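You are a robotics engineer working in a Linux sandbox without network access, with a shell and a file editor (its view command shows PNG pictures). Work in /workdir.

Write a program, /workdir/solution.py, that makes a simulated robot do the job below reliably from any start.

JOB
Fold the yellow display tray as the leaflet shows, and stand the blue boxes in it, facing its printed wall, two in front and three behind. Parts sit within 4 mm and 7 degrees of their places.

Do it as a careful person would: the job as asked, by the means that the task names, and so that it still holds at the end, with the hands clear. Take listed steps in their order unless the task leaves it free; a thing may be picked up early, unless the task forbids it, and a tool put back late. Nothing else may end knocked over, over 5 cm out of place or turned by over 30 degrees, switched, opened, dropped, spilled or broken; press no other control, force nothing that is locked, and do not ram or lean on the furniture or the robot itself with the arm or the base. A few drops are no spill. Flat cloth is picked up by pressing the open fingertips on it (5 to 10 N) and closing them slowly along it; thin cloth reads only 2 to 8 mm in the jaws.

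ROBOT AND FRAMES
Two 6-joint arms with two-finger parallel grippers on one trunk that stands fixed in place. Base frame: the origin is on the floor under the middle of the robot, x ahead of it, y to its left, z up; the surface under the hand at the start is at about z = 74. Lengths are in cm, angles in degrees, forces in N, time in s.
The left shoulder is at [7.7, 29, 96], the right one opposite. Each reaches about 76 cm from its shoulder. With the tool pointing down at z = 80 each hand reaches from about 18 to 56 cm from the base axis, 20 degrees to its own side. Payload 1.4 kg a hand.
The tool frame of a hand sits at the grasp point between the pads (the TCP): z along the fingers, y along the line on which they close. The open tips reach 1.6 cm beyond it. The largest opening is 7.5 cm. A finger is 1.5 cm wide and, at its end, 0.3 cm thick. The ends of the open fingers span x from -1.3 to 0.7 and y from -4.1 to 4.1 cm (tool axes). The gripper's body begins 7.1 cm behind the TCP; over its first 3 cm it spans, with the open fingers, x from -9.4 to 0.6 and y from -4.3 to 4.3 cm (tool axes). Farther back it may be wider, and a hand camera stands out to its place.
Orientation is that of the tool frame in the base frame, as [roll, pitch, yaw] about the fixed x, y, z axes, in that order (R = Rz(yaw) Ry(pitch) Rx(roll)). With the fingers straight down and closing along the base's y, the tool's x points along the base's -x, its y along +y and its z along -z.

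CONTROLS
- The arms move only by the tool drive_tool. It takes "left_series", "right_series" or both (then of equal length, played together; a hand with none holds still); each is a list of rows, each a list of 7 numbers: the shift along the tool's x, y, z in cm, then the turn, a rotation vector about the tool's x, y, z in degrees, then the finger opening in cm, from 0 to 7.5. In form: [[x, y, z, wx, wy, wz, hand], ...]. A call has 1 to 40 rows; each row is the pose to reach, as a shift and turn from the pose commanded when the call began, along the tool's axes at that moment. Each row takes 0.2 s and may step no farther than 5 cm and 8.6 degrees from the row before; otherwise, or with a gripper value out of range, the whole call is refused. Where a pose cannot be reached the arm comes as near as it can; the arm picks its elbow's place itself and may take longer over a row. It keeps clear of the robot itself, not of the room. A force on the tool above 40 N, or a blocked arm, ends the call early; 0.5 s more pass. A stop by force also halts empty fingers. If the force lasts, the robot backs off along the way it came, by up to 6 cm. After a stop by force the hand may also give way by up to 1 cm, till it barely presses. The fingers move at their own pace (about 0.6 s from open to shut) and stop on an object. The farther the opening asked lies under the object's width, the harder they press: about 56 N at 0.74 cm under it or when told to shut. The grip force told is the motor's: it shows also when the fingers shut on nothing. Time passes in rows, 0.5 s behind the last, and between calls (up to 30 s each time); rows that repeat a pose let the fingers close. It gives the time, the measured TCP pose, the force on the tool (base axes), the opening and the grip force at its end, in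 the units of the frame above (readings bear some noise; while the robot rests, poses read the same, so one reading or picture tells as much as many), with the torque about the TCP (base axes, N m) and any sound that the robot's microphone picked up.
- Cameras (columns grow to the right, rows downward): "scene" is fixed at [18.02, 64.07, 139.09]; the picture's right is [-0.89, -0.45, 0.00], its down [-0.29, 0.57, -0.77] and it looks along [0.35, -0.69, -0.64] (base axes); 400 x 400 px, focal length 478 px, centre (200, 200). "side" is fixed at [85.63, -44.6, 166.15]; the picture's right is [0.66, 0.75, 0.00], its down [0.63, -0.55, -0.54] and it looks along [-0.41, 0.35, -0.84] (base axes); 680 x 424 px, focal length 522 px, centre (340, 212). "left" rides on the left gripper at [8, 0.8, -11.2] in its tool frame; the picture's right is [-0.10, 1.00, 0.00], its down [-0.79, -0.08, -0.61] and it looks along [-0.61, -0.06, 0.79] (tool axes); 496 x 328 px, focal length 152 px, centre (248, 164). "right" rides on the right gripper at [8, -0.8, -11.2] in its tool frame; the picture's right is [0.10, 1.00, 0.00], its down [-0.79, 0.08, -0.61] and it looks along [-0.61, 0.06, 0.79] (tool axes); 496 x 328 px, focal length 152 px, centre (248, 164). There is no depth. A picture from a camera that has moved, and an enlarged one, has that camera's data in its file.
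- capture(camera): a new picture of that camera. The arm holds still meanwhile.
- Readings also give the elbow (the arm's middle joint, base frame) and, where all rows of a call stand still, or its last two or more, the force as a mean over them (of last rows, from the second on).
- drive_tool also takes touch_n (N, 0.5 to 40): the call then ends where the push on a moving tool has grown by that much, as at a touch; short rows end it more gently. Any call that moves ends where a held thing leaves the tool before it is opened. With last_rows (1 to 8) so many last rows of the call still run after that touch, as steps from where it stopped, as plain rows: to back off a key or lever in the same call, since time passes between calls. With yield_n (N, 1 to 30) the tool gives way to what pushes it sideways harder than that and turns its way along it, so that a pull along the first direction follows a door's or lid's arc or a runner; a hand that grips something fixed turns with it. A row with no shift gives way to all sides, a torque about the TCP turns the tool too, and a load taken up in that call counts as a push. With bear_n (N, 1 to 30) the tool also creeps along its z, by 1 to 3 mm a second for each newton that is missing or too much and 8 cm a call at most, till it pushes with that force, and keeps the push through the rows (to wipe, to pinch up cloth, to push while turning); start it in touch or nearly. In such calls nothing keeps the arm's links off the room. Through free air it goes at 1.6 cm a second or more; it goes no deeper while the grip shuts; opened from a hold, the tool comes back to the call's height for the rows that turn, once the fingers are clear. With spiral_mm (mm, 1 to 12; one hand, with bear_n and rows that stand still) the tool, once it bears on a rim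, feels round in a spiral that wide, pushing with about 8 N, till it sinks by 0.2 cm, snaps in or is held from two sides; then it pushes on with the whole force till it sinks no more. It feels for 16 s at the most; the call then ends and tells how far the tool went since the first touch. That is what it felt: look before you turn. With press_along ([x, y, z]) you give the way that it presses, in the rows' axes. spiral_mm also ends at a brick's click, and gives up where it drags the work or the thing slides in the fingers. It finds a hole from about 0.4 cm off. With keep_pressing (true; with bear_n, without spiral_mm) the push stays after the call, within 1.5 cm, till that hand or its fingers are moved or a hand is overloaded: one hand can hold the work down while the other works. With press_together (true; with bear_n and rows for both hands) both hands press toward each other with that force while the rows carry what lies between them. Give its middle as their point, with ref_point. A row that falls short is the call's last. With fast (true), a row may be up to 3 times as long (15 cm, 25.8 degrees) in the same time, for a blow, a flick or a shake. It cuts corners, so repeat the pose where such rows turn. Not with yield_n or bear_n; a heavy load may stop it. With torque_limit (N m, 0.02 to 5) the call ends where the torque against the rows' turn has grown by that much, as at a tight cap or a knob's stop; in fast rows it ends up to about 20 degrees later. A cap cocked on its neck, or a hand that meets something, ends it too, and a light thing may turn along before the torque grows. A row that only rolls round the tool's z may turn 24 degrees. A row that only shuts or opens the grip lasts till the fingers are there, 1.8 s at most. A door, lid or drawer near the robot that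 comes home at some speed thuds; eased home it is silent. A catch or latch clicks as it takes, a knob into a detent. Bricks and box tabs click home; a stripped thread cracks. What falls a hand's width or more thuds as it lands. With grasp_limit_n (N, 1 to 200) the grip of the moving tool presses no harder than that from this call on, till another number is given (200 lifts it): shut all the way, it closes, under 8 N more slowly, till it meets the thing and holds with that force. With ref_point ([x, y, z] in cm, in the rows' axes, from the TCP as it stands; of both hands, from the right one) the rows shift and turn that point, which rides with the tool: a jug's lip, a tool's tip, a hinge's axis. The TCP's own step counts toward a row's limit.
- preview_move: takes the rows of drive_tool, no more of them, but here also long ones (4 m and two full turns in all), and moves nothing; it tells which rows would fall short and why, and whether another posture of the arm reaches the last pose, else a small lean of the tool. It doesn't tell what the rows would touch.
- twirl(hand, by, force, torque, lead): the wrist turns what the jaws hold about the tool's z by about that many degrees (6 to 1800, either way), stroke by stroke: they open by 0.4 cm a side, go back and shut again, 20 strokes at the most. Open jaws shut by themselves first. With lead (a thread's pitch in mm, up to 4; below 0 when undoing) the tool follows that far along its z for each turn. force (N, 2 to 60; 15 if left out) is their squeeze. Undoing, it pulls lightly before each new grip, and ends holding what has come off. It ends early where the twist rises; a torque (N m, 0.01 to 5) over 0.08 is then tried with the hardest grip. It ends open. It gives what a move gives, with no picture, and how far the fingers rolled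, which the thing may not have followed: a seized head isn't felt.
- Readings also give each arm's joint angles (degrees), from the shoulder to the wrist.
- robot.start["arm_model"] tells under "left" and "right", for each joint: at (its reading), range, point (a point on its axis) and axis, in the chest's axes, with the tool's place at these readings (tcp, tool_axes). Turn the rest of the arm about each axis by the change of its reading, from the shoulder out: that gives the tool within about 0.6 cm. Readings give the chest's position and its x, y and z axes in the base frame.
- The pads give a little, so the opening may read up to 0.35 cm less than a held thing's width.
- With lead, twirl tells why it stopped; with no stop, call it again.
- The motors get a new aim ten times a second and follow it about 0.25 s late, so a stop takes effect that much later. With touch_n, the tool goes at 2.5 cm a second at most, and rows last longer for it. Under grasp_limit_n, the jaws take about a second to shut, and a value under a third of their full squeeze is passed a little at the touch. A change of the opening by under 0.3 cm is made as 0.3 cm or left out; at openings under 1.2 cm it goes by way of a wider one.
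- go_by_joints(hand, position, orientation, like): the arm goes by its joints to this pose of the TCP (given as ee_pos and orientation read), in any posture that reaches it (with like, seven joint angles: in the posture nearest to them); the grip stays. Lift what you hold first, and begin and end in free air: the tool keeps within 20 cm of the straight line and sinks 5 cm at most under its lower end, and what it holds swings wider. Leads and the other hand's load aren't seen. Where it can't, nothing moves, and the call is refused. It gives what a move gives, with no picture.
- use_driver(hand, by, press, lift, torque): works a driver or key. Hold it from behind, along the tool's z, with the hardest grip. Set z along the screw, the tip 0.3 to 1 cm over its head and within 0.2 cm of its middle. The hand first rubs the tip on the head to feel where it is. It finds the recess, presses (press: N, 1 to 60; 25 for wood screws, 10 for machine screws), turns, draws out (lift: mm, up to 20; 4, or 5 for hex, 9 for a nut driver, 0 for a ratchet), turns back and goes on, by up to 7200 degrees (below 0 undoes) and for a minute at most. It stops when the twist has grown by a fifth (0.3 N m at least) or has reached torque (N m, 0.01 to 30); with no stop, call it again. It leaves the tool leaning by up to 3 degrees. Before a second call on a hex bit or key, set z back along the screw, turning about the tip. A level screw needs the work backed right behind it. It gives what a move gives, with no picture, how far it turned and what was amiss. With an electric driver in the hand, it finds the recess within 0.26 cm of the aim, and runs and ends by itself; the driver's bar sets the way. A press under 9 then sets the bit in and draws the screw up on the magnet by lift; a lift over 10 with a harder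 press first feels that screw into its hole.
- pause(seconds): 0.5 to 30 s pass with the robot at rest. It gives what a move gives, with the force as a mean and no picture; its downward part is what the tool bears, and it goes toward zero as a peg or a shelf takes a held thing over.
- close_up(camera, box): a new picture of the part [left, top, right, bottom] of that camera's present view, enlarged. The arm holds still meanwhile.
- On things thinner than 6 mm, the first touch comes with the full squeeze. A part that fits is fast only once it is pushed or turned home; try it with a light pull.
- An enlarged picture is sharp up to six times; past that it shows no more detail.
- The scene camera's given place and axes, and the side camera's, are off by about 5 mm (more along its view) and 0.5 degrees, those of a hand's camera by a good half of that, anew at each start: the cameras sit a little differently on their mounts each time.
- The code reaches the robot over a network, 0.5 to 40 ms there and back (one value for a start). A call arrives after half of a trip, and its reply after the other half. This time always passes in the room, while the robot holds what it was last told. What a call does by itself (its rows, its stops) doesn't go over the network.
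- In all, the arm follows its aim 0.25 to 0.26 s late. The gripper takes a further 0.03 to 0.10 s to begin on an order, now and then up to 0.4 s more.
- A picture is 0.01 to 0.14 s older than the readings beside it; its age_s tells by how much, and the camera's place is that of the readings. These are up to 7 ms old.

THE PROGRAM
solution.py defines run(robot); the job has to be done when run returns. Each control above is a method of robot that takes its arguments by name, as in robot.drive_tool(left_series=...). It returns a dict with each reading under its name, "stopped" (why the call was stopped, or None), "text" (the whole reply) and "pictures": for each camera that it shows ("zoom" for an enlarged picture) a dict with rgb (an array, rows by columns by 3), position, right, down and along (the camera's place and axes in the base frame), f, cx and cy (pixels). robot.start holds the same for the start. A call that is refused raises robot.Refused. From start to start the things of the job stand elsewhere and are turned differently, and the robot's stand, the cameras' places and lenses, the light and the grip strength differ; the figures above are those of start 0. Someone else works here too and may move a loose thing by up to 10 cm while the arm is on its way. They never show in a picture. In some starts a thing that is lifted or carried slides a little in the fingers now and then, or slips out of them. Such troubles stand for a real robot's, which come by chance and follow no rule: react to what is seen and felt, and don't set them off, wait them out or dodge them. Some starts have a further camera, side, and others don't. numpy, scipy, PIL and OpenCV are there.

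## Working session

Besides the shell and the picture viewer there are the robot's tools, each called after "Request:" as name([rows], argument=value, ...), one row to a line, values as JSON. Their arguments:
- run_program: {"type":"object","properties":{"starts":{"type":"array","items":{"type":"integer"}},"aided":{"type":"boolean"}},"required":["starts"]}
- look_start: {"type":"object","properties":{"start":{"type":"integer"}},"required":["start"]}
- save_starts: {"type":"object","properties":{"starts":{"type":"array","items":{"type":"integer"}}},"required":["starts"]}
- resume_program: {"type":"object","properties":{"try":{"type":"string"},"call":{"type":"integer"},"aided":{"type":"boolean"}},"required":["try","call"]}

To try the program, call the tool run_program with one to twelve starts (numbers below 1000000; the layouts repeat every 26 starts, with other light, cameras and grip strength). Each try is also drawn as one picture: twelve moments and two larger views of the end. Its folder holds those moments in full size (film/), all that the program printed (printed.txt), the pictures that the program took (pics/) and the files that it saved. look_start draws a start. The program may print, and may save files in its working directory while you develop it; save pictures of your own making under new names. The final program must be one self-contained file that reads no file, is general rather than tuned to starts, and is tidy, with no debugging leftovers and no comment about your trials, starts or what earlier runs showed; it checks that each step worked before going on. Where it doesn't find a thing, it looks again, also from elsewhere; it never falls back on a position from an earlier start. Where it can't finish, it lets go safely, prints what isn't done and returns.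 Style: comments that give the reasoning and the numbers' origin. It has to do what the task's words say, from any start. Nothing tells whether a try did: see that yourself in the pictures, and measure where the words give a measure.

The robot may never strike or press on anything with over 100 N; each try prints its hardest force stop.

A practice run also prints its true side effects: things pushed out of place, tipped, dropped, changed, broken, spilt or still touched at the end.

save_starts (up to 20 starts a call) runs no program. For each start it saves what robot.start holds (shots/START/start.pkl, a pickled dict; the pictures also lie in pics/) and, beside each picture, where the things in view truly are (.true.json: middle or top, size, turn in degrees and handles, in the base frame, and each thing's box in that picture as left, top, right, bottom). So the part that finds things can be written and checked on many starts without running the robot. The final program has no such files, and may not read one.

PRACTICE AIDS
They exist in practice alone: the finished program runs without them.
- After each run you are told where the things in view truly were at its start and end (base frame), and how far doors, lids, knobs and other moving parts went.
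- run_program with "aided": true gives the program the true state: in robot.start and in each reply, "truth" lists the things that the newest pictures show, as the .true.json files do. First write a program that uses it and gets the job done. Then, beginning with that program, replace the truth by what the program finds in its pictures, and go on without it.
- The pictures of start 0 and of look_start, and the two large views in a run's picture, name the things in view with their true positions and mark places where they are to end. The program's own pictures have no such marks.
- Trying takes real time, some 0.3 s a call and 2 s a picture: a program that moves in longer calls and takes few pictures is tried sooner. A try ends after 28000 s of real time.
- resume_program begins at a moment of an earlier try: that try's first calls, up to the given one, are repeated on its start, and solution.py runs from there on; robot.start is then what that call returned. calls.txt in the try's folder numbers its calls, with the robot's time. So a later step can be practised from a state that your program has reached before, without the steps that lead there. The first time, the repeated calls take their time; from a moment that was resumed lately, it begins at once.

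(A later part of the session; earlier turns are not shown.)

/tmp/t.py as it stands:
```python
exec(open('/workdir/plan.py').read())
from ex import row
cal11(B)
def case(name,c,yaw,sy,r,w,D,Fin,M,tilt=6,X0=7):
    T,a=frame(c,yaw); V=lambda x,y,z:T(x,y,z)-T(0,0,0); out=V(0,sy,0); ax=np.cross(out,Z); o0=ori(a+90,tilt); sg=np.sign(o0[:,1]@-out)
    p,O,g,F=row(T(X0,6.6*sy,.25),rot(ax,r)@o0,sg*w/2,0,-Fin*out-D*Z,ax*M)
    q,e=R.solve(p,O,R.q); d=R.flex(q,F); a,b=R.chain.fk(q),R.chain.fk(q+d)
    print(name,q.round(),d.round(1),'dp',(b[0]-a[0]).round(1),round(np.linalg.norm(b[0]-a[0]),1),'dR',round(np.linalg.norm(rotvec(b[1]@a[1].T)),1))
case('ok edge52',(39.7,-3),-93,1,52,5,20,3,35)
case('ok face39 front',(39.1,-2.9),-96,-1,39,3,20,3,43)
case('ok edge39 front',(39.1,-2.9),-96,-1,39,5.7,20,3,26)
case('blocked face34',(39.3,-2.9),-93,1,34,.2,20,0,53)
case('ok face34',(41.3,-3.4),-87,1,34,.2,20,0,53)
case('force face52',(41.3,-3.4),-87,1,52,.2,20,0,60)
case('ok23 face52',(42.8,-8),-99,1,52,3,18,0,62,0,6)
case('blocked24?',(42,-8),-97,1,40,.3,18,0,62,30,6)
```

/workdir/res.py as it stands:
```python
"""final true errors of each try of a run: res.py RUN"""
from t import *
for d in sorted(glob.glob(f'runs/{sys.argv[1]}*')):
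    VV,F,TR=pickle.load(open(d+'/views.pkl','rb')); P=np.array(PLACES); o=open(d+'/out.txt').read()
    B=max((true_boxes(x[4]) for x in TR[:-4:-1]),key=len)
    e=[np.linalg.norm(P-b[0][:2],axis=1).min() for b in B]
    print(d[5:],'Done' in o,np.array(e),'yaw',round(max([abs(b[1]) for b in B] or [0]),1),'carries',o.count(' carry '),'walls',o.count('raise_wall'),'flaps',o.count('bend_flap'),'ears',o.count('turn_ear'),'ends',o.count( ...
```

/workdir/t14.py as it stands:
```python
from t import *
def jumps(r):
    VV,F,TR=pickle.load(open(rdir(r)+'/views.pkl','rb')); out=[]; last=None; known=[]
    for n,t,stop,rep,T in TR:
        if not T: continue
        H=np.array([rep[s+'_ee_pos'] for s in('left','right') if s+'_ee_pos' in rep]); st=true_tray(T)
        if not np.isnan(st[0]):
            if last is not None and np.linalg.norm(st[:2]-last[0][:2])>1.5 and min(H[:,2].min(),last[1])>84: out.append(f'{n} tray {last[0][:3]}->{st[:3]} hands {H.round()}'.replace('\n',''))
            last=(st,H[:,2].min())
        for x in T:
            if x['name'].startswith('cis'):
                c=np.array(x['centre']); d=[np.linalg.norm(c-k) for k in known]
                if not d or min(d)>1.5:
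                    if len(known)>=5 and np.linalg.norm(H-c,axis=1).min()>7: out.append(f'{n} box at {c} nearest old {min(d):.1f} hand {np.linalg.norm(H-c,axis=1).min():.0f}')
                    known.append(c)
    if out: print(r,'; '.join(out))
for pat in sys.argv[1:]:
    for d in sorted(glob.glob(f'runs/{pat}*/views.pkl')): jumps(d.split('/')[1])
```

Request:
run_program(starts=[58,59,61,62,63,65,66,68,70], aided=true)

```text
start 58: the program ran to its end; ended at 1189 s after 629 calls; force stops 0; side effects: none; picture: runs/086_start58/film.png
truly, at the start (base frame, cm): yellow display tray middle [52.0, -7.4, 74.1], turned -105.0 degrees; cistern block box middle [44.0, 20.8, 78.1], turned -111.0 degrees; cistern block box middle [53.2, 25.6, 78.1], turned -13.0 degrees; cistern block box middle [33.6, -32.7, 78.1], turned -56.0 degrees; cistern block box middle [46.0, -36.8, 78.1], turned -70.0 degrees; cistern block box middle [67.5, -28.4, 78.1], turned -135.0 degrees; yellow display tray left front ear middle [46.6, 8.6, 74.1], turned to 0.0 degrees (shut 90.0, open 0.0); yellow display tray front wall middle [42.8, -4.9, 74.1], turned to 0.0 degrees (shut 90.0, open 0.0); yellow display tray left outer wall middle [55.7, 6.1, 74.1], turned to 0.0 degrees (shut 90.0, open 0.0); yellow display tray left wall top middle [56.5, 9.0, 74.1], turned to 0.0 degrees (shut 90.0, open 0.0); yellow display tray left inner wall middle [57.3, 11.8, 74.1], turned to 0.0 degrees (shut 90.0, open 0.0); yellow display tray right front ear middle [39.2, -18.5, 74.1], turned to 0.0 degrees (shut 90.0, open 0.0); yellow display tray right outer wall middle [48.3, -20.9, 74.1], turned to 0.0 degrees (shut 90.0, open 0.0); yellow display tray left back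 ear middle [64.8, 3.7, 74.1], turned to 0.0 degrees (shut 90.0, open 0.0); yellow display tray right inner wall middle [46.7, -26.6, 74.1], turned to 0.0 degrees (shut 90.0, open 0.0); yellow display tray back wall middle [61.2, -10.0, 74.1], turned to 0.0 degrees (shut 90.0, open 0.0)
truly, at the end (base frame, cm): yellow display tray middle [37.3, -1.1, 74.1], turned -97.0 degrees; cistern block box middle [40.3, -1.6, 78.4], turned -97.0 degrees; cistern block box middle [39.6, -8.0, 78.4], turned -97.0 degrees; cistern block box middle [33.9, -4.2, 78.4], turned -97.0 degrees; cistern block box middle [34.6, 2.5, 78.4], turned -97.0 degrees; cistern block box middle [41.1, 5.2, 78.4], turned -96.0 degrees; yellow display tray right wall top middle [36.0, -12.0, 79.5], turned to 89.0 degrees (shut 90.0, open 0.0); yellow display tray right outer wall middle [36.0, -12.4, 76.8], turned to 89.5 degrees (shut 90.0, open 0.0); yellow display tray right front ear middle [32.2, -11.6, 76.7], turned to 89.6 degrees (shut 90.0, open 0.0); yellow display tray right inner wall middle [36.1, -11.7, 76.9], turned to 90.2 degrees (shut 90.0, open 0.0); yellow display tray right back ear middle [39.9, -12.5, 76.7], turned to 89.6 degrees (shut 90.0, open 0.0); yellow display tray left wall top middle [38.6, 9.9, 79.5], turned to 89.2 degrees (shut 90.0, open 0.0); yellow display tray left front ear middle [34.7, 10.3, 76.7], turned to 89.6 degrees (shut 90.0, open 0.0); yellow display tray left outer wall middle [38.6, 10.2, 76.8], turned to 89.5 degrees (shut 90.0, open 0.0); yellow display tray left inner wall middle [38.5, 9.5, 76.9], turned to 90.1 degrees (shut 90.0, open 0.0); yellow display tray left back ear middle [42.4, 9.4, 76.7], turned to 89.6 degrees (shut 90.0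, open 0.0)
truly, parts that move: yellow display tray left front ear turns from 90 (shut) to 0 (open) degrees: 0 at the start, -76.7 to 161.9 on the way, 89.6 at the end; yellow display tray front wall turns from 90 (shut) to 0 (open) degrees: 0 at the start, 0 to 160.6 on the way, 89.4 at the end; yellow display tray left outer wall turns from 90 (shut) to 0 (open) degrees: 0 at the start, -0.1 to 90.5 on the way, 89.5 at the end; yellow display tray left wall top turns from 90 (shut) to 0 (open) degrees: 0 at the start, -0.1 to 93.9 on the way, 89.2 at the end; yellow display tray left inner wall turns from 90 (shut) to 0 (open) degrees: 0 at the start, 0 to 107.9 on the way, 90.1 at the end; yellow display tray right front ear turns from 90 (shut) to 0 (open) degrees: 0 at the start, -76.7 to 162.1 on the way, 89.6 at the end; yellow display tray right outer wall turns from 90 (shut) to 0 (open) degrees: 0 at the start, -0.1 to 90.6 on the way, 89.5 at the end; yellow display tray left back ear turns from 90 (shut) to 0 (open) degrees: 0 at the start, -68.6 to 155 on the way, 89.6 at the end
standing the boxes in the tray: something is in the hand's way; looking again
Done: the tray is locked and the five boxes stand in their places.

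start 59: the program ran to its end; ended at 1271 s after 673 calls; force stops 1, the hardest at 40 N; side effects: none; picture: runs/086_start59/film.png
truly, at the start (base frame, cm): yellow display tray middle [46.9, 9.2, 74.1], turned -114.0 degrees; cistern block box middle [47.4, 39.7, 78.1], turned 128.0 degrees; cistern block box middle [61.7, 35.7, 78.1], turned 43.0 degrees; cistern block box middle [35.0, -18.4, 78.1], turned -114.0 degrees; cistern block box middle [48.5, -21.8, 78.1], turned -74.0 degrees; cistern block box middle [66.5, -24.7, 78.1], turned 67.0 degrees; yellow display tray right inner wall middle [38.8, -9.0, 74.1], turned to 0.0 degrees (shut 90.0, open 0.0); yellow display tray right wall top middle [40.0, -6.3, 74.1], turned to 0.0 degrees (shut 90.0, open 0.0); yellow display tray right front ear middle [32.6, 0.2, 74.1], turned to 0.0 degrees (shut 90.0, open 0.0); yellow display tray right outer wall middle [41.2, -3.6, 74.1], turned to 0.0 degrees (shut 90.0, open 0.0); yellow display tray right back ear middle [49.8, -7.5, 74.1], turned to 0.0 degrees (shut 90.0, open 0.0); yellow display tray front wall middle [38.2, 13.1, 74.1], turned to 0.0 degrees (shut 90.0, open 0.0); yellow display tray back wall middle [55.7, 5.3, 74.1], turned to 0.0 degrees (shut 90.0, open 0.0); yellow display tray left front ear middle [44.0, 25.9, 74.1], turned to 0.0 degrees (shut 90.0, open 0.0); yellow display tray left outer wall middle [52.6, 22.0, 74.1], turned to 0.0 degrees (shut 90.0, open 0.0); yellow display tray left inner wall middle [55.0, 27.4, 74.1], turned to 0.0 degrees (shut 90.0, open 0.0)
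truly, at the end (base frame, cm): yellow display tray middle [36.7, -1.0, 74.1], turned -96.0 degrees; cistern block box middle [40.4, 5.2, 78.4], turned -96.0 degrees; cistern block box middle [34.1, 2.6, 78.4], turned -95.0 degrees; cistern block box middle [39.0, -7.7, 78.4], turned -96.0 degrees; cistern block box middle [40.0, -1.3, 78.4], turned -95.0 degrees; cistern block box middle [33.4, -4.0, 78.4], turned -95.0 degrees; yellow display tray right wall top middle [35.6, -11.9, 79.4], turned to 90.6 degrees (shut 90.0, open 0.0); yellow display tray right outer wall middle [35.6, -12.3, 76.8], turned to 89.5 degrees (shut 90.0, open 0.0); yellow display tray right front ear middle [31.8, -11.5, 76.7], turned to 89.6 degrees (shut 90.0, open 0.0); yellow display tray right inner wall middle [35.6, -11.5, 76.8], turned to 88.6 degrees (shut 90.0, open 0.0); yellow display tray left wall top middle [37.8, 10.0, 79.5], turned to 89.4 degrees (shut 90.0, open 0.0); yellow display tray right back ear middle [39.4, -12.3, 76.7], turned to 89.6 degrees (shut 90.0, open 0.0); yellow display tray left front ear middle [33.9, 10.4, 76.7], turned to 89.6 degrees (shut 90.0, open 0.0); yellow display tray left outer wall middle [37.8, 10.3, 76.8], turned to 89.5 degrees (shut 90.0, open 0.0); yellow display tray left inner wall middle [37.7, 9.6, 76.9], turned to 89.9 degrees (shut 90.0, open 0.0); yellow display tray left back ear middle [41.6, 9.6, 76.7], turned to 89.6 degrees (shut 90.0, open 0.0)
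truly, parts that move: yellow display tray right inner wall turns from 90 (shut) to 0 (open) degrees: 0 at the start, 0 to 107.9 on the way, 88.6 at the end; yellow display tray right wall top turns from 90 (shut) to 0 (open) degrees: 0 at the start, -0.2 to 94.1 on the way, 90.6 at the end; yellow display tray right front ear turns from 90 (shut) to 0 (open) degrees: 0 at the start, -76.8 to 162 on the way, 89.6 at the end; yellow display tray right outer wall turns from 90 (shut) to 0 (open) degrees: 0 at the start, -0.1 to 90.5 on the way, 89.5 at the end; yellow display tray right back ear turns from 90 (shut) to 0 (open) degrees: 0 at the start, -72.1 to 156.3 on the way, 89.6 at the end; yellow display tray front wall turns from 90 (shut) to 0 (open) degrees: 0 at the start, 0 to 160.6 on the way, 89.4 at the end; yellow display tray back wall turns from 90 (shut) to 0 (open) degrees: 0 at the start, 0 to 159.3 on the way, 89.4 at the end; yellow display tray left front ear turns from 90 (shut) to 0 (open) degrees: 0 at the start, -76.8 to 161.5 on the way, 89.6 at the end
standing the boxes in the tray: something is in the hand's way; looking again
Done: the tray is locked and the five boxes stand in their places.

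start 61: the program ran to its end; ended at 1087 s after 554 calls; force stops 0; side effects: none; picture: runs/086_start61/film.png
truly, at the start (base frame, cm): yellow display tray middle [49.8, 5.2, 74.1], turned -80.0 degrees; cistern block box middle [46.3, 30.6, 78.1], turned -93.0 degrees; cistern block box middle [64.3, 28.0, 78.1], turned -123.0 degrees; cistern block box middle [34.8, -24.1, 78.1], turned 39.0 degrees; cistern block box middle [43.9, -28.1, 78.1], turned -93.0 degrees; cistern block box middle [56.8, -29.7, 78.1], turned -74.0 degrees; yellow display tray right front ear middle [43.0, -10.3, 74.1], turned to 0.0 degrees (shut 90.0, open 0.0); yellow display tray front wall middle [40.4, 3.5, 74.1], turned to 0.0 degrees (shut 90.0, open 0.0); yellow display tray right outer wall middle [52.3, -8.6, 74.1], turned to 0.0 degrees (shut 90.0, open 0.0); yellow display tray right wall top middle [52.8, -11.5, 74.1], turned to 0.0 degrees (shut 90.0, open 0.0); yellow display tray right inner wall middle [53.3, -14.4, 74.1], turned to 0.0 degrees (shut 90.0, open 0.0); yellow display tray left front ear middle [38.1, 17.4, 74.1], turned to 0.0 degrees (shut 90.0, open 0.0); yellow display tray right back ear middle [61.6, -7.0, 74.1], turned to 0.0 degrees (shut 90.0, open 0.0); yellow display tray back wall middle [59.2, 6.9, 74.1], turned to 0.0 degrees (shut 90.0, open 0.0); yellow display tray left inner wall middle [46.4, 24.8, 74.1], turned to 0.0 degrees (shut 90.0, open 0.0); yellow display tray left outer wall middle [47.4, 19.0, 74.1], turned to 0.0 degrees (shut 90.0, open 0.0)
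truly, at the end (base frame, cm): yellow display tray middle [37.0, -1.1, 74.1], turned -93.0 degrees; cistern block box middle [40.0, -1.2, 78.4], turned -92.0 degrees; cistern block box middle [40.3, 5.2, 78.4], turned -93.0 degrees; cistern block box middle [34.1, 2.3, 78.4], turned -93.0 degrees; cistern block box middle [33.7, -4.3, 78.4], turned -93.0 degrees; cistern block box middle [39.6, -7.8, 78.4], turned -93.0 degrees; yellow display tray right wall top middle [36.5, -12.1, 79.5], turned to 87.9 degrees (shut 90.0, open 0.0); yellow display tray right front ear middle [32.6, -11.9, 76.7], turned to 89.6 degrees (shut 90.0, open 0.0); yellow display tray right outer wall middle [36.4, -12.5, 76.8], turned to 89.5 degrees (shut 90.0, open 0.0); yellow display tray right inner wall middle [36.5, -11.8, 76.9], turned to 91.3 degrees (shut 90.0, open 0.0); yellow display tray left wall top middle [37.6, 9.9, 79.5], turned to 89.0 degrees (shut 90.0, open 0.0); yellow display tray right back ear middle [40.3, -12.3, 76.7], turned to 89.6 degrees (shut 90.0, open 0.0); yellow display tray left front ear middle [33.7, 10.1, 76.7], turned to 89.6 degrees (shut 90.0, open 0.0); yellow display tray left outer wall middle [37.6, 10.2, 76.8], turned to 89.5 degrees (shut 90.0, open 0.0); yellow display tray left inner wall middle [37.6, 9.5, 76.9], turned to 90.2 degrees (shut 90.0, open 0.0); yellow display tray left back ear middle [41.4, 9.7, 76.7], turned to 89.6 degrees (shut 90.0, open 0.0)
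truly, parts that move: yellow display tray right front ear turns from 90 (shut) to 0 (open) degrees: 0 at the start, -41 to 162.7 on the way, 89.6 at the end; yellow display tray front wall turns from 90 (shut) to 0 (open) degrees: 0 at the start, 0 to 150.8 on the way, 89.4 at the end; yellow display tray right outer wall turns from 90 (shut) to 0 (open) degrees: 0 at the start, -0.9 to 92.5 on the way, 89.5 at the end; yellow display tray right wall top turns from 90 (shut) to 0 (open) degrees: 0 at the start, 0 to 89.2 on the way, 87.9 at the end; yellow display tray right inner wall turns from 90 (shut) to 0 (open) degrees: 0 at the start, 0 to 121.2 on the way, 91.3 at the end; yellow display tray left front ear turns from 90 (shut) to 0 (open) degrees: 0 at the start, -41 to 161.5 on the way, 89.6 at the end; yellow display tray right back ear turns from 90 (shut) to 0 (open) degrees: 0 at the start, -34.3 to 155 on the way, 89.6 at the end; yellow display tray back wall turns from 90 (shut) to 0 (open) degrees: 0 at the start, 0 to 148.9 on the way, 89.4 at the end
Done: the tray is locked and the five boxes stand in their places.

start 62: the program ran to its end; ended at 1091 s after 567 calls; force stops 2, the hardest at 40 N; side effects: none; picture: runs/086_start62/film.png
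truly, at the start (base frame, cm): yellow display tray middle [53.0, -4.7, 74.1], turned -117.0 degrees; cistern block box middle [43.9, 22.9, 78.1], turned -110.0 degrees; cistern block box middle [57.2, 20.5, 78.1], turned -28.0 degrees; cistern block box middle [31.0, -31.5, 78.1], turned -55.0 degrees; cistern block box middle [44.2, -43.0, 78.1], turned -163.0 degrees; cistern block box middle [69.8, -29.5, 78.1], turned -62.0 degrees; yellow display tray right inner wall middle [44.0, -22.5, 74.2], turned to 0.0 degrees (shut 90.0, open 0.0); yellow display tray left front ear middle [50.9, 12.1, 74.2], turned to 0.0 degrees (shut 90.0, open 0.0)
truly, at the end (base frame, cm): yellow display tray middle [37.0, -1.1, 74.1], turned -94.0 degrees; cistern block box middle [39.4, -7.9, 78.4], turned -94.0 degrees; cistern block box middle [40.0, -1.3, 78.4], turned -94.0 degrees; cistern block box middle [33.6, -4.2, 78.4], turned -94.0 degrees; cistern block box middle [34.1, 2.6, 78.4], turned -94.0 degrees; cistern block box middle [40.5, 5.1, 78.4], turned -95.0 degrees; yellow display tray right wall top middle [36.2, -12.1, 79.5], turned to 88.6 degrees (shut 90.0, open 0.0); yellow display tray right outer wall middle [36.1, -12.5, 76.8], turned to 89.5 degrees (shut 90.0, open 0.0); yellow display tray right front ear middle [32.3, -11.8, 76.7], turned to 89.6 degrees (shut 90.0, open 0.0); yellow display tray right inner wall middle [36.2, -11.7, 76.9], turned to 90.6 degrees (shut 90.0, open 0.0); yellow display tray right back ear middle [40.0, -12.4, 76.7], turned to 89.6 degrees (shut 90.0, open 0.0); yellow display tray left wall top middle [37.8, 9.9, 79.5], turned to 88.6 degrees (shut 90.0, open 0.0); yellow display tray left front ear middle [34.0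, 10.1, 76.7], turned to 89.6 degrees (shut 90.0, open 0.0); yellow display tray left outer wall middle [37.8, 10.2, 76.8], turned to 89.5 degrees (shut 90.0, open 0.0); yellow display tray left inner wall middle [37.8, 9.5, 76.9], turned to 90.6 degrees (shut 90.0, open 0.0); yellow display tray left back ear middle [41.6, 9.6, 76.7], turned to 89.6 degrees (shut 90.0, open 0.0)
truly, parts that move: yellow display tray right inner wall turns from 90 (shut) to 0 (open) degrees: 0 at the start, 0 to 108.2 on the way, 90.6 at the end; yellow display tray left front ear turns from 90 (shut) to 0 (open) degrees: 0 at the start, -77 to 162.1 on the way, 89.6 at the end; yellow display tray right wall top turns from 90 (shut) to 0 (open) degrees: 0 at the start, -0.2 to 91.7 on the way, 88.6 at the end; yellow display tray right front ear turns from 90 (shut) to 0 (open) degrees: 0 at the start, -77 to 162.8 on the way, 89.6 at the end; yellow display tray right outer wall turns from 90 (shut) to 0 (open) degrees: 0 at the start, -0.1 to 91 on the way, 89.5 at the end; yellow display tray right back ear turns from 90 (shut) to 0 (open) degrees: 0 at the start, -32.6 to 155.7 on the way, 89.6 at the end; yellow display tray front wall turns from 90 (shut) to 0 (open) degrees: 0 at the start, 0 to 160.7 on the way, 89.4 at the end; yellow display tray left inner wall turns from 90 (shut) to 0 (open) degrees: 0 at the start, 0 to 107 on the way, 90.6 at the end
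Done: the tray is locked and the five boxes stand in their places.

start 63: the program ran to its end; ended at 1062 s after 544 calls; force stops 0; side effects: none; picture: runs/086_start63/film.png
truly, at the start (base frame, cm): yellow display tray middle [47.2, -6.9, 74.1], turned -91.0 degrees; cistern block box middle [40.4, 20.1, 78.1], turned -107.0 degrees; cistern block box middle [49.7, 25.2, 78.1], turned -81.0 degrees; cistern block box middle [28.3, -24.8, 78.1], turned -69.0 degrees; cistern block box middle [41.0, -40.0, 78.1], turned -106.0 degrees; cistern block box middle [57.0, -37.3, 78.1], turned -111.0 degrees; yellow display tray left front ear middle [38.1, 7.4, 74.1], turned to 0.0 degrees (shut 90.0, open 0.0); yellow display tray right front ear middle [37.5, -20.8, 74.1], turned to 0.0 degrees (shut 90.0, open 0.0); yellow display tray right wall top middle [46.8, -23.9, 74.1], turned to 0.0 degrees (shut 90.0, open 0.0); yellow display tray right outer wall middle [46.9, -20.9, 74.1], turned to 0.0 degrees (shut 90.0, open 0.0); yellow display tray left outer wall middle [47.6, 7.1, 74.1], turned to 0.0 degrees (shut 90.0, open 0.0); yellow display tray left wall top middle [47.6, 10.1, 74.1], turned to 0.0 degrees (shut 90.0, open 0.0); yellow display tray right inner wall middle [46.7, -26.8, 74.1], turned to 0.0 degrees (shut 90.0, open 0.0); yellow display tray front wall middle [37.7, -6.7, 74.1], turned to 0.0 degrees (shut 90.0, open 0.0); yellow display tray left inner wall middle [47.7, 13.0, 74.1], turned to 0.0 degrees (shut 90.0, open 0.0); yellow display tray right back ear middle [56.3, -21.2, 74.1], turned to 0.0 degrees (shut 90.0, open 0.0)
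truly, at the end (base frame, cm): yellow display tray middle [35.3, -2.2, 74.1], turned -96.0 degrees; cistern block box middle [38.3, -2.4, 78.4], turned -96.0 degrees; cistern block box middle [37.6, -8.9, 78.4], turned -96.0 degrees; cistern block box middle [32.5, 1.4, 78.4], turned -96.0 degrees; cistern block box middle [31.9, -5.2, 78.4], turned -96.0 degrees; cistern block box middle [39.2, 4.0, 78.4], turned -96.0 degrees; yellow display tray right wall top middle [34.2, -13.2, 79.5], turned to 89.8 degrees (shut 90.0, open 0.0); yellow display tray right outer wall middle [34.2, -13.5, 76.8], turned to 89.5 degrees (shut 90.0, open 0.0); yellow display tray right front ear middle [30.4, -12.8, 76.7], turned to 89.6 degrees (shut 90.0, open 0.0); yellow display tray right inner wall middle [34.2, -12.8, 76.8], turned to 89.4 degrees (shut 90.0, open 0.0); yellow display tray right back ear middle [38.0, -13.5, 76.7], turned to 89.6 degrees (shut 90.0, open 0.0); yellow display tray left wall top middle [36.4, 8.8, 79.5], turned to 89.0 degrees (shut 90.0, open 0.0); yellow display tray left front ear middle [32.6, 9.2, 76.7], turned to 89.6 degrees (shut 90.0, open 0.0); yellow display tray left outer wall middle [36.5, 9.1, 76.8], turned to 89.5 degrees (shut 90.0, open 0.0); yellow display tray left inner wall middle [36.4, 8.4, 76.9], turned to 90.2 degrees (shut 90.0, open 0.0); yellow display tray left back ear middle [40.3, 8.4, 76.7], turned to 89.6 degrees (shut 90.0, open 0.0)
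truly, parts that move: yellow display tray left front ear turns from 90 (shut) to 0 (open) degrees: 0 at the start, -76.7 to 162.9 on the way, 89.6 at the end; yellow display tray right front ear turns from 90 (shut) to 0 (open) degrees: 0 at the start, -76.7 to 162 on the way, 89.6 at the end; yellow display tray right wall top turns from 90 (shut) to 0 (open) degrees: 0 at the start, -0.3 to 89.9 on the way, 89.8 at the end; yellow display tray right outer wall turns from 90 (shut) to 0 (open) degrees: 0 at the start, -0.1 to 90.8 on the way, 89.5 at the end; yellow display tray left outer wall turns from 90 (shut) to 0 (open) degrees: 0 at the start, -0.1 to 90.6 on the way, 89.5 at the end; yellow display tray left wall top turns from 90 (shut) to 0 (open) degrees: 0 at the start, -0.2 to 93.1 on the way, 89 at the end; yellow display tray right inner wall turns from 90 (shut) to 0 (open) degrees: 0 at the start, 0 to 111.1 on the way, 89.4 at the end; yellow display tray front wall turns from 90 (shut) to 0 (open) degrees: 0 at the start, 0 to 160.6 on the way, 89.4 at the end
Done: the tray is locked and the five boxes stand in their places.

start 65: the program ran to its end; ended at 980 s after 504 calls; force stops 0; side effects: none; picture: runs/086_start65/film.png
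truly, at the start (base frame, cm): yellow display tray middle [47.4, 1.2, 74.1], turned -112.0 degrees; cistern block box middle [42.2, 29.8, 78.1], turned -54.0 degrees; cistern block box middle [56.9, 31.9, 78.1], turned -52.0 degrees; cistern block box middle [28.2, -25.4, 78.1], turned -97.0 degrees; cistern block box middle [42.2, -28.7, 78.1], turned 85.0 degrees; cistern block box middle [55.2, -28.2, 78.1], turned -95.0 degrees; yellow display tray left front ear middle [44.0, 17.8, 74.1], turned to 0.0 degrees (shut 90.0, open 0.0); yellow display tray front wall middle [38.5, 4.8, 74.1], turned to 0.0 degrees (shut 90.0, open 0.0); yellow display tray left outer wall middle [52.7, 14.1, 74.1], turned to 0.0 degrees (shut 90.0, open 0.0); yellow display tray left wall top middle [53.9, 16.9, 74.1], turned to 0.0 degrees (shut 90.0, open 0.0); yellow display tray right front ear middle [33.3, -8.3, 74.1], turned to 0.0 degrees (shut 90.0, open 0.0); yellow display tray left inner wall middle [55.0, 19.6, 74.1], turned to 0.0 degrees (shut 90.0, open 0.0); yellow display tray right inner wall middle [39.8, -17.3, 74.1], turned to 0.0 degrees (shut 90.0, open 0.0); yellow display tray right wall top middle [40.9, -14.5, 74.1], turned to 0.0 degrees (shut 90.0, open 0.0); yellow display tray right outer wall middle [42.0, -11.8, 74.1], turned to 0.0 degrees (shut 90.0, open 0.0); yellow display tray left back ear middle [61.5, 10.6, 74.1], turned to 0.0 degrees (shut 90.0, open 0.0)
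truly, at the end (base frame, cm): yellow display tray middle [37.5, -1.4, 74.1], turned -98.0 degrees; cistern block box middle [40.7, -1.9, 78.4], turned -98.0 degrees; cistern block box middle [41.5, 4.8, 78.4], turned -98.0 degrees; cistern block box middle [34.9, 2.2, 78.4], turned -98.0 degrees; cistern block box middle [34.0, -4.4, 78.4], turned -98.0 degrees; cistern block box middle [39.5, -8.5, 78.4], turned -98.0 degrees; yellow display tray right wall top middle [36.1, -12.4, 79.5], turned to 89.3 degrees (shut 90.0, open 0.0); yellow display tray right outer wall middle [36.0, -12.7, 76.8], turned to 89.5 degrees (shut 90.0, open 0.0); yellow display tray right front ear middle [32.2, -11.8, 76.7], turned to 89.6 degrees (shut 90.0, open 0.0); yellow display tray right inner wall middle [36.1, -12.0, 76.9], turned to 89.9 degrees (shut 90.0, open 0.0); yellow display tray left wall top middle [39.0, 9.5, 79.5], turned to 88.2 degrees (shut 90.0, open 0.0); yellow display tray left front ear middle [35.2, 10.0, 76.7], turned to 89.6 degrees (shut 90.0, open 0.0); yellow display tray left outer wall middle [39.1, 9.8, 76.8], turned to 89.5 degrees (shut 90.0, open 0.0); yellow display tray left inner wall middle [39.0, 9.1, 76.9], turned to 91.0 degrees (shut 90.0, open 0.0); yellow display tray left back ear middle [42.8, 8.9, 76.7], turned to 89.6 degrees (shut 90.0, open 0.0); yellow display tray front wall middle [30.7, -0.5, 76.8], turned to 89.4 degrees (shut 90.0, open 0.0)
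truly, parts that move: yellow display tray left front ear turns from 90 (shut) to 0 (open) degrees: 0 at the start, -77.3 to 161.9 on the way, 89.6 at the end; yellow display tray front wall turns from 90 (shut) to 0 (open) degrees: 0 at the start, 0 to 160.8 on the way, 89.4 at the end; yellow display tray left outer wall turns from 90 (shut) to 0 (open) degrees: 0 at the start, -0.1 to 90.6 on the way, 89.5 at the end; yellow display tray left wall top turns from 90 (shut) to 0 (open) degrees: 0 at the start, -0.1 to 96 on the way, 88.2 at the end; yellow display tray right front ear turns from 90 (shut) to 0 (open) degrees: 0 at the start, -77.3 to 161.9 on the way, 89.6 at the end; yellow display tray left inner wall turns from 90 (shut) to 0 (open) degrees: 0 at the start, 0 to 111.2 on the way, 91 at the end; yellow display tray right inner wall turns from 90 (shut) to 0 (open) degrees: 0 at the start, 0 to 110 on the way, 89.9 at the end; yellow display tray right wall top turns from 90 (shut) to 0 (open) degrees: 0 at the start, -0.2 to 90.9 on the way, 89.3 at the end
Done: the tray is locked and the five boxes stand in their places.

start 66: the program ran to its end; ended at 1053 s after 550 calls; force stops 3, the hardest at 40 N; side effects: none; picture: runs/086_start66/film.png
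truly, at the start (base frame, cm): yellow display tray middle [50.1, -4.3, 74.1], turned -65.0 degrees; cistern block box middle [34.4, 19.0, 78.1], turned 37.0 degrees; cistern block box middle [46.5, 29.8, 78.1], turned -117.0 degrees; cistern block box middle [36.9, -32.7, 78.1], turned -50.0 degrees; cistern block box middle [45.9, -39.7, 78.1], turned 86.0 degrees; cistern block box middle [59.5, -31.9, 78.1], turned -95.0 degrees; yellow display tray left inner wall middle [41.8, 13.8, 74.1], turned to 0.0 degrees (shut 90.0, open 0.0); yellow display tray right front ear middle [47.3, -21.0, 74.1], turned to 0.0 degrees (shut 90.0, open 0.0)
truly, at the end (base frame, cm): yellow display tray middle [37.1, -2.2, 74.1], turned -93.0 degrees; cistern block box middle [40.2, -2.2, 78.4], turned -93.0 degrees; cistern block box middle [40.0, -8.9, 78.4], turned -93.0 degrees; cistern block box middle [33.8, -5.4, 78.4], turned -93.0 degrees; cistern block box middle [34.1, 1.4, 78.4], turned -93.0 degrees; cistern block box middle [40.5, 4.2, 78.4], turned -92.0 degrees; yellow display tray right wall top middle [36.6, -13.2, 79.5], turned to 88.7 degrees (shut 90.0, open 0.0); yellow display tray right front ear middle [32.8, -13.0, 76.7], turned to 89.6 degrees (shut 90.0, open 0.0); yellow display tray right outer wall middle [36.6, -13.5, 76.8], turned to 89.5 degrees (shut 90.0, open 0.0); yellow display tray right inner wall middle [36.6, -12.8, 76.9], turned to 90.6 degrees (shut 90.0, open 0.0); yellow display tray right back ear middle [40.4, -13.4, 76.7], turned to 89.6 degrees (shut 90.0, open 0.0); yellow display tray left wall top middle [37.6, 8.8, 79.5], turned to 90.3 degrees (shut 90.0, open 0.0); yellow display tray left front ear middle [33.7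, 9.0, 76.7], turned to 89.6 degrees (shut 90.0, open 0.0); yellow display tray left outer wall middle [37.6, 9.2, 76.8], turned to 89.5 degrees (shut 90.0, open 0.0); yellow display tray left inner wall middle [37.6, 8.4, 76.8], turned to 88.9 degrees (shut 90.0, open 0.0); yellow display tray left back ear middle [41.4, 8.6, 76.7], turned to 89.6 degrees (shut 90.0, open 0.0)
truly, parts that move: yellow display tray left inner wall turns from 90 (shut) to 0 (open) degrees: 0 at the start, 0 to 108 on the way, 88.9 at the end; yellow display tray right front ear turns from 90 (shut) to 0 (open) degrees: 0 at the start, -77.1 to 162.2 on the way, 89.6 at the end; yellow display tray left wall top turns from 90 (shut) to 0 (open) degrees: 0 at the start, -0.2 to 94.3 on the way, 90.3 at the end; yellow display tray front wall turns from 90 (shut) to 0 (open) degrees: 0 at the start, 0 to 160.8 on the way, 89.4 at the end; yellow display tray right inner wall turns from 90 (shut) to 0 (open) degrees: 0 at the start, 0 to 108.8 on the way, 90.6 at the end; yellow display tray right wall top turns from 90 (shut) to 0 (open) degrees: 0 at the start, -0.2 to 89.6 on the way, 88.7 at the end; yellow display tray left outer wall turns from 90 (shut) to 0 (open) degrees: 0 at the start, 0 to 90.5 on the way, 89.5 at the end; yellow display tray right outer wall turns from 90 (shut) to 0 (open) degrees: 0 at the start, -0.1 to 90.6 on the way, 89.5 at the end
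Done: the tray is locked and the five boxes stand in their places.

start 68: the program ran to its end; ended at 1005 s after 516 calls; force stops 0; side effects: none; picture: runs/086_start68/film.png
truly, at the start (base frame, cm): yellow display tray middle [46.8, 4.9, 74.1], turned -76.0 degrees; cistern block box middle [48.3, 34.7, 78.1], turned -64.0 degrees; cistern block box middle [64.0, 28.7, 78.1], turned -110.0 degrees; cistern block box middle [39.4, -27.6, 78.1], turned -92.0 degrees; cistern block box middle [37.1, -17.3, 78.1], turned -60.0 degrees; cistern block box middle [47.8, -32.5, 78.1], turned 109.0 degrees; yellow display tray right front ear middle [41.2, -11.1, 74.1], turned to 0.0 degrees (shut 90.0, open 0.0); yellow display tray left front ear middle [34.2, 16.2, 74.1], turned to 0.0 degrees (shut 90.0, open 0.0); yellow display tray left inner wall middle [41.9, 24.2, 74.1], turned to 0.0 degrees (shut 90.0, open 0.0); yellow display tray left wall top middle [42.7, 21.3, 74.1], turned to 0.0 degrees (shut 90.0, open 0.0); yellow display tray left outer wall middle [43.4, 18.5, 74.1], turned to 0.0 degrees (shut 90.0, open 0.0); yellow display tray front wall middle [37.6, 2.5, 74.1], turned to 0.0 degrees (shut 90.0, open 0.0); yellow display tray right outer wall middle [50.3, -8.7, 74.1], turned to 0.0 degrees (shut 90.0, open 0.0); yellow display tray right wall top middle [51.0, -11.6, 74.1], turned to 0.0 degrees (shut 90.0, open 0.0); yellow display tray right inner wall middle [51.7, -14.4, 74.1], turned to 0.0 degrees (shut 90.0, open 0.0); yellow display tray left back ear middle [52.5, 20.8, 74.1], turned to 0.0 degrees (shut 90.0, open 0.0)
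truly, at the end (base frame, cm): yellow display tray middle [37.5, -1.4, 74.1], turned -93.0 degrees; cistern block box middle [40.5, -1.6, 78.4], turned -92.0 degrees; cistern block box middle [40.8, 5.1, 78.4], turned -93.0 degrees; cistern block box middle [34.7, 2.1, 78.4], turned -93.0 degrees; cistern block box middle [34.2, -4.7, 78.4], turned -93.0 degrees; cistern block box middle [40.2, -8.3, 78.4], turned -94.0 degrees; yellow display tray right wall top middle [36.8, -12.4, 79.5], turned to 89.4 degrees (shut 90.0, open 0.0); yellow display tray right outer wall middle [36.8, -12.7, 76.8], turned to 89.5 degrees (shut 90.0, open 0.0); yellow display tray right front ear middle [33.0, -12.2, 76.7], turned to 89.6 degrees (shut 90.0, open 0.0); yellow display tray right inner wall middle [36.8, -12.0, 76.9], turned to 89.8 degrees (shut 90.0, open 0.0); yellow display tray right back ear middle [40.7, -12.6, 76.7], turned to 89.6 degrees (shut 90.0, open 0.0); yellow display tray left wall top middle [38.1, 9.6, 79.5], turned to 89.4 degrees (shut 90.0, open 0.0); yellow display tray left front ear middle [34.3, 9.8, 76.7], turned to 89.6 degrees (shut 90.0, open 0.0); yellow display tray left outer wall middle [38.1, 9.9, 76.8], turned to 89.5 degrees (shut 90.0, open 0.0); yellow display tray left inner wall middle [38.1, 9.2, 76.9], turned to 89.8 degrees (shut 90.0, open 0.0); yellow display tray left back ear middle [42.0, 9.4, 76.7], turned to 89.6 degrees (shut 90.0, open 0.0)
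truly, parts that move: yellow display tray right front ear turns from 90 (shut) to 0 (open) degrees: 0 at the start, -44.4 to 162 on the way, 89.6 at the end; yellow display tray left front ear turns from 90 (shut) to 0 (open) degrees: 0 at the start, -44.4 to 161.1 on the way, 89.6 at the end; yellow display tray left inner wall turns from 90 (shut) to 0 (open) degrees: 0 at the start, 0 to 106.9 on the way, 89.8 at the end; yellow display tray left wall top turns from 90 (shut) to 0 (open) degrees: 0 at the start, -0.3 to 94.1 on the way, 89.4 at the end; yellow display tray left outer wall turns from 90 (shut) to 0 (open) degrees: 0 at the start, -0.1 to 90.6 on the way, 89.5 at the end; yellow display tray front wall turns from 90 (shut) to 0 (open) degrees: 0 at the start, 0 to 151.7 on the way, 89.4 at the end; yellow display tray right outer wall turns from 90 (shut) to 0 (open) degrees: 0 at the start, -0.1 to 91.4 on the way, 89.5 at the end; yellow display tray right wall top turns from 90 (shut) to 0 (open) degrees: 0 at the start, -0.2 to 92.7 on the way, 89.4 at the end
Done: the tray is locked and the five boxes stand in their places.

start 70: the program ran to its end; ended at 1092 s after 549 calls; force stops 1, the hardest at 40 N; side effects: none; picture: runs/086_start70/film.png
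truly, at the start (base frame, cm): yellow display tray middle [51.8, -3.4, 74.1], turned -69.0 degrees; cistern block box middle [37.5, 26.5, 78.1], turned -116.0 degrees; cistern block box middle [62.1, 22.9, 78.1], turned -132.0 degrees; cistern block box middle [38.8, -28.2, 78.1], turned -71.0 degrees; cistern block box middle [50.2, -32.5, 78.1], turned -94.0 degrees; cistern block box middle [58.1, -37.4, 78.1], turned -75.0 degrees; yellow display tray left front ear middle [38.0, 6.5, 74.1], turned to 0.0 degrees (shut 90.0, open 0.0); yellow display tray left inner wall middle [44.8, 15.3, 74.1], turned to 0.0 degrees (shut 90.0, open 0.0); yellow display tray left wall top middle [45.8, 12.5, 74.1], turned to 0.0 degrees (shut 90.0, open 0.0); yellow display tray left outer wall middle [46.9, 9.7, 74.1], turned to 0.0 degrees (shut 90.0, open 0.0); yellow display tray front wall middle [42.9, -6.7, 74.1], turned to 0.0 degrees (shut 90.0, open 0.0); yellow display tray left back ear middle [55.7, 13.1, 74.1], turned to 0.0 degrees (shut 90.0, open 0.0); yellow display tray right front ear middle [47.9, -19.8, 74.1], turned to 0.0 degrees (shut 90.0, open 0.0)
truly, at the end (base frame, cm): yellow display tray middle [37.1, -1.9, 74.1], turned -94.0 degrees; cistern block box middle [39.6, -8.7, 78.4], turned -94.0 degrees; cistern block box middle [40.0, -2.0, 78.4], turned -94.0 degrees; cistern block box middle [33.6, -5.1, 78.4], turned -94.0 degrees; cistern block box middle [34.2, 1.6, 78.4], turned -94.0 degrees; cistern block box middle [40.7, 4.4, 78.4], turned -95.0 degrees; yellow display tray right wall top middle [36.3, -12.9, 79.5], turned to 88.2 degrees (shut 90.0, open 0.0); yellow display tray right outer wall middle [36.2, -13.2, 76.8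], turned to 89.5 degrees (shut 90.0, open 0.0); yellow display tray right front ear middle [32.4, -12.6, 76.7], turned to 89.6 degrees (shut 90.0, open 0.0); yellow display tray right inner wall middle [36.3, -12.5, 76.9], turned to 91.0 degrees (shut 90.0, open 0.0); yellow display tray right back ear middle [40.1, -13.1, 76.7], turned to 89.6 degrees (shut 90.0, open 0.0); yellow display tray left wall top middle [37.9, 9.1, 79.5], turned to 88.2 degrees (shut 90.0, open 0.0); yellow display tray left front ear middle [34.0, 9.4, 76.7], turned to 89.6 degrees (shut 90.0, open 0.0); yellow display tray left outer wall middle [37.9, 9.5, 76.8], turned to 89.5 degrees (shut 90.0, open 0.0); yellow display tray left inner wall middle [37.8, 8.8, 76.9], turned to 91.0 degrees (shut 90.0, open 0.0); yellow display tray left back ear middle [41.7, 8.8, 76.7], turned to 89.6 degrees (shut 90.0, open 0.0)
truly, parts that move: yellow display tray left front ear turns from 90 (shut) to 0 (open) degrees: 0 at the start, -77.9 to 161.6 on the way, 89.6 at the end; yellow display tray left inner wall turns from 90 (shut) to 0 (open) degrees: 0 at the start, -0.2 to 107.1 on the way, 91 at the end; yellow display tray left wall top turns from 90 (shut) to 0 (open) degrees: 0 at the start, -0.1 to 93.1 on the way, 88.2 at the end; yellow display tray left outer wall turns from 90 (shut) to 0 (open) degrees: 0 at the start, -0.1 to 90.6 on the way, 89.5 at the end; yellow display tray front wall turns from 90 (shut) to 0 (open) degrees: 0 at the start, 0 to 161 on the way, 89.4 at the end; yellow display tray left back ear turns from 90 (shut) to 0 (open) degrees: 0 at the start, -68 to 157.5 on the way, 89.6 at the end; yellow display tray right front ear turns from 90 (shut) to 0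 (open) degrees: 0 at the start, -77.9 to 162.6 on the way, 89.6 at the end; yellow display tray right inner wall turns from 90 (shut) to 0 (open) degrees: 0 at the start, 0 to 109.7 on the way, 91 at the end
Done: the tray is locked and the five boxes stand in their places.
```

```bash
cd /workdir; export OMP_NUM_THREADS=1 OPENBLAS_NUM_THREADS=1; cp -r prog prog_86; python3 res.py 086; python3 t14.py 086 | cut -c1-200 | head -20; for s in 58 59; do grep -n -B12 -A8 "PRINT standing" runs/086_start$s/out.txt | cut -c1-150; done
```

```text
086_start58 True [0.16 0.06 0.15 0.08 0.03] yaw 0.6 carries 16 walls 10 flaps 2 ears 4 ends 2 slides 2 letgo 1
086_start59 True [0.16 0.14 0.19 0.29 0.08] yaw 0.7 carries 18 walls 10 flaps 3 ears 4 ends 2 slides 2 letgo 1
086_start61 True [0.1  0.2  0.08 0.1  0.17] yaw 0.9 carries 15 walls 9 flaps 2 ears 4 ends 2 slides 1 letgo 0
086_start62 True [0.15 0.05 0.09 0.19 0.19] yaw 0.7 carries 14 walls 10 flaps 2 ears 4 ends 2 slides 2 letgo 0
086_start63 True [0.11 0.23 0.13 0.05 0.21] yaw 0.2 carries 13 walls 10 flaps 2 ears 4 ends 2 slides 2 letgo 0
086_start65 True [0.15 0.08 0.09 0.09 0.17] yaw 0.3 carries 8 walls 11 flaps 3 ears 4 ends 2 slides 2 letgo 0
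086_start66 True [0.14 0.18 0.1  0.16 0.13] yaw 0.6 carries 12 walls 11 flaps 2 ears 4 ends 2 slides 2 letgo 0
086_start68 True [0.03 0.12 0.08 0.16 0.11] yaw 1.4 carries 12 walls 10 flaps 2 ears 4 ends 2 slides 2 letgo 0
086_start70 True [0.04 0.14 0.22 0.09 0.18] yaw 0.8 carries 12 walls 11 flaps 4 ears 4 ends 2 slides 2 letgo 0
086_start58 493 box at [ 65.9 -29.2  78.1] nearest old 1.8 hand 8
56- 441   853 carry [62.1 20.3 4.1 y-11 r2.6]
57- 457   885    settle l 0.08 5 -> [-0.09 -0.17 -0.09]
58- 461   893    v83 measure True [-0.24  3.03] -0.7 r4.3 true [-0.25  2.99] -0.4
59- 461   893    v83 measure True [6.63 3.08] -0.2 r8.9 true [6.6  2.97] -0.4
60- 461   893 carry [39.7 -2.0 4.3 y-99 r4.3]
61- 463   896    v84 measure True [-0.21  3.03] -0.7 r4.7 true [-0.25  2.99] -0.4
62- 473   910    settle l 0.08 2 -> [0.06 0.01 0.02]
63- 477   918    v86 measure True [0.17 3.04] -0.4 r5.7 true [0.16 3.03] -0.4
64- 477   918    v86 measure True [6.64 3.07] -0.5 r9.9 true [6.6  3.07] -0.4
65- 477   918 carry [66.3 -29.7 4.1 y-132 r2.0]
66- 477   918 carry [66.3 -29.7 4.1 y-132 r2.0]
67- 490   942    v88 held right w5.4 t43 [-0.   -0.83  0.69] err [ 0.65  0.21 -0.51] true tilt 1
68: 492   946 PRINT standing the boxes in the tray: something is in the hand's way; looking again
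69- 492   946 LET GO
70- 539  1022 boxes [66.4 -29.5 4.1 y-136 r3.0] [44.2 -44.0 4.1 y159 r5.1] [32.0 -44.2 4.1 y151 r5.3] [39.7 -2.4 4.3 y-98 r0.2] [38.8 -8.8 4.3 y-99 r1
71- 542  1030    v109 measure True [0.14 3.01] 0.2 r0.6 true [0.16 3.03] -0.4
72- 542  1030    v109 measure True [6.59 3.04] -0.2 r2.0 true [6.6  3.07] -0.4
73- 542  1030 carry [66.4 -29.5 4.1 y-136 r3.0]
74- 542  1030 carry [66.4 -29.5 4.1 y-136 r3.0]
75- 559  1055 carry [53.0 -30.4 4.1 y179 r5.6]
76- 575  1084    settle r 0.08 5 -> [ 0.17 -0.15 -0.19]
75- 509   974 carry [39.5 -0.9 4.4 y-95 r9.3]
76- 511   978    v89 measure True [-0.11  2.7 ] -0.2 r9.8 true [-0.04  2.72] 0.7
77- 527  1001    settle l 0.08 5 -> [-0.06 -0.    0.05]
78- 531  1008    v91 measure True [-0.01  3.29] 0.0 r10.8 true [0.   3.33] 0.7
79- 531  1008    v91 measure True [6.48 2.97] 0.1 r13.4 true [6.47 2.96] -0.3
80- 531  1008 carry [47.5 40.0 4.1 y129 r3.0]
81- 547  1043    settle l 0.08 5 -> [ 0.01  0.03 -0.19]
82- 551  1050    v94 measure True [0.01 3.29] -0.2 r11.8 true [0.   3.33] 0.7
83- 551  1050    v94 measure True [6.51 2.95] -0.5 r13.4 true [6.47 2.96] -0.3
84- 551  1050    v94 measure True [-6.46  3.11] -0.5 r4.3 true [-6.5   3.09] -0.3
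85- 551  1050 carry [66.8 -24.5 4.1 y67 r2.5]
86- 551  1050 carry [66.8 -24.5 4.1 y67 r2.5]
87: 557  1062 PRINT standing the boxes in the tray: something is in the hand's way; looking again
88- 557  1062 LET GO
89- 576  1094 boxes [66.4 -24.5 4.1 y68 r3.2] [61.9 36.0 4.1 y42 r2.8] [40.6 5.4 4.3 y-96 r0.6] [40.1 -1.0 4.3 y-96 r1.0] [39.1 -7.5 4.3 y-96 r1.0]
90- 579  1102    v103 measure True [-6.54  3.08] -0.8 r1.6 true [-6.5   3.09] -0.3
91- 579  1102    v103 measure True [-0.08  3.29] -0.3 r2.0 true [0.   3.33] 0.7
92- 579  1102    v103 measure True [6.42 2.99] -0.3 r2.0 true [6.47 2.96] -0.3
93- 579  1102 carry [66.4 -24.5 4.1 y68 r3.2]
94- 579  1102 carry [66.4 -24.5 4.1 y68 r3.2]
95- 588  1119    v105 held right w5.4 t41 [0.   0.35 0.28] err [-0.46 -0.16 -0.02] true tilt 1
```

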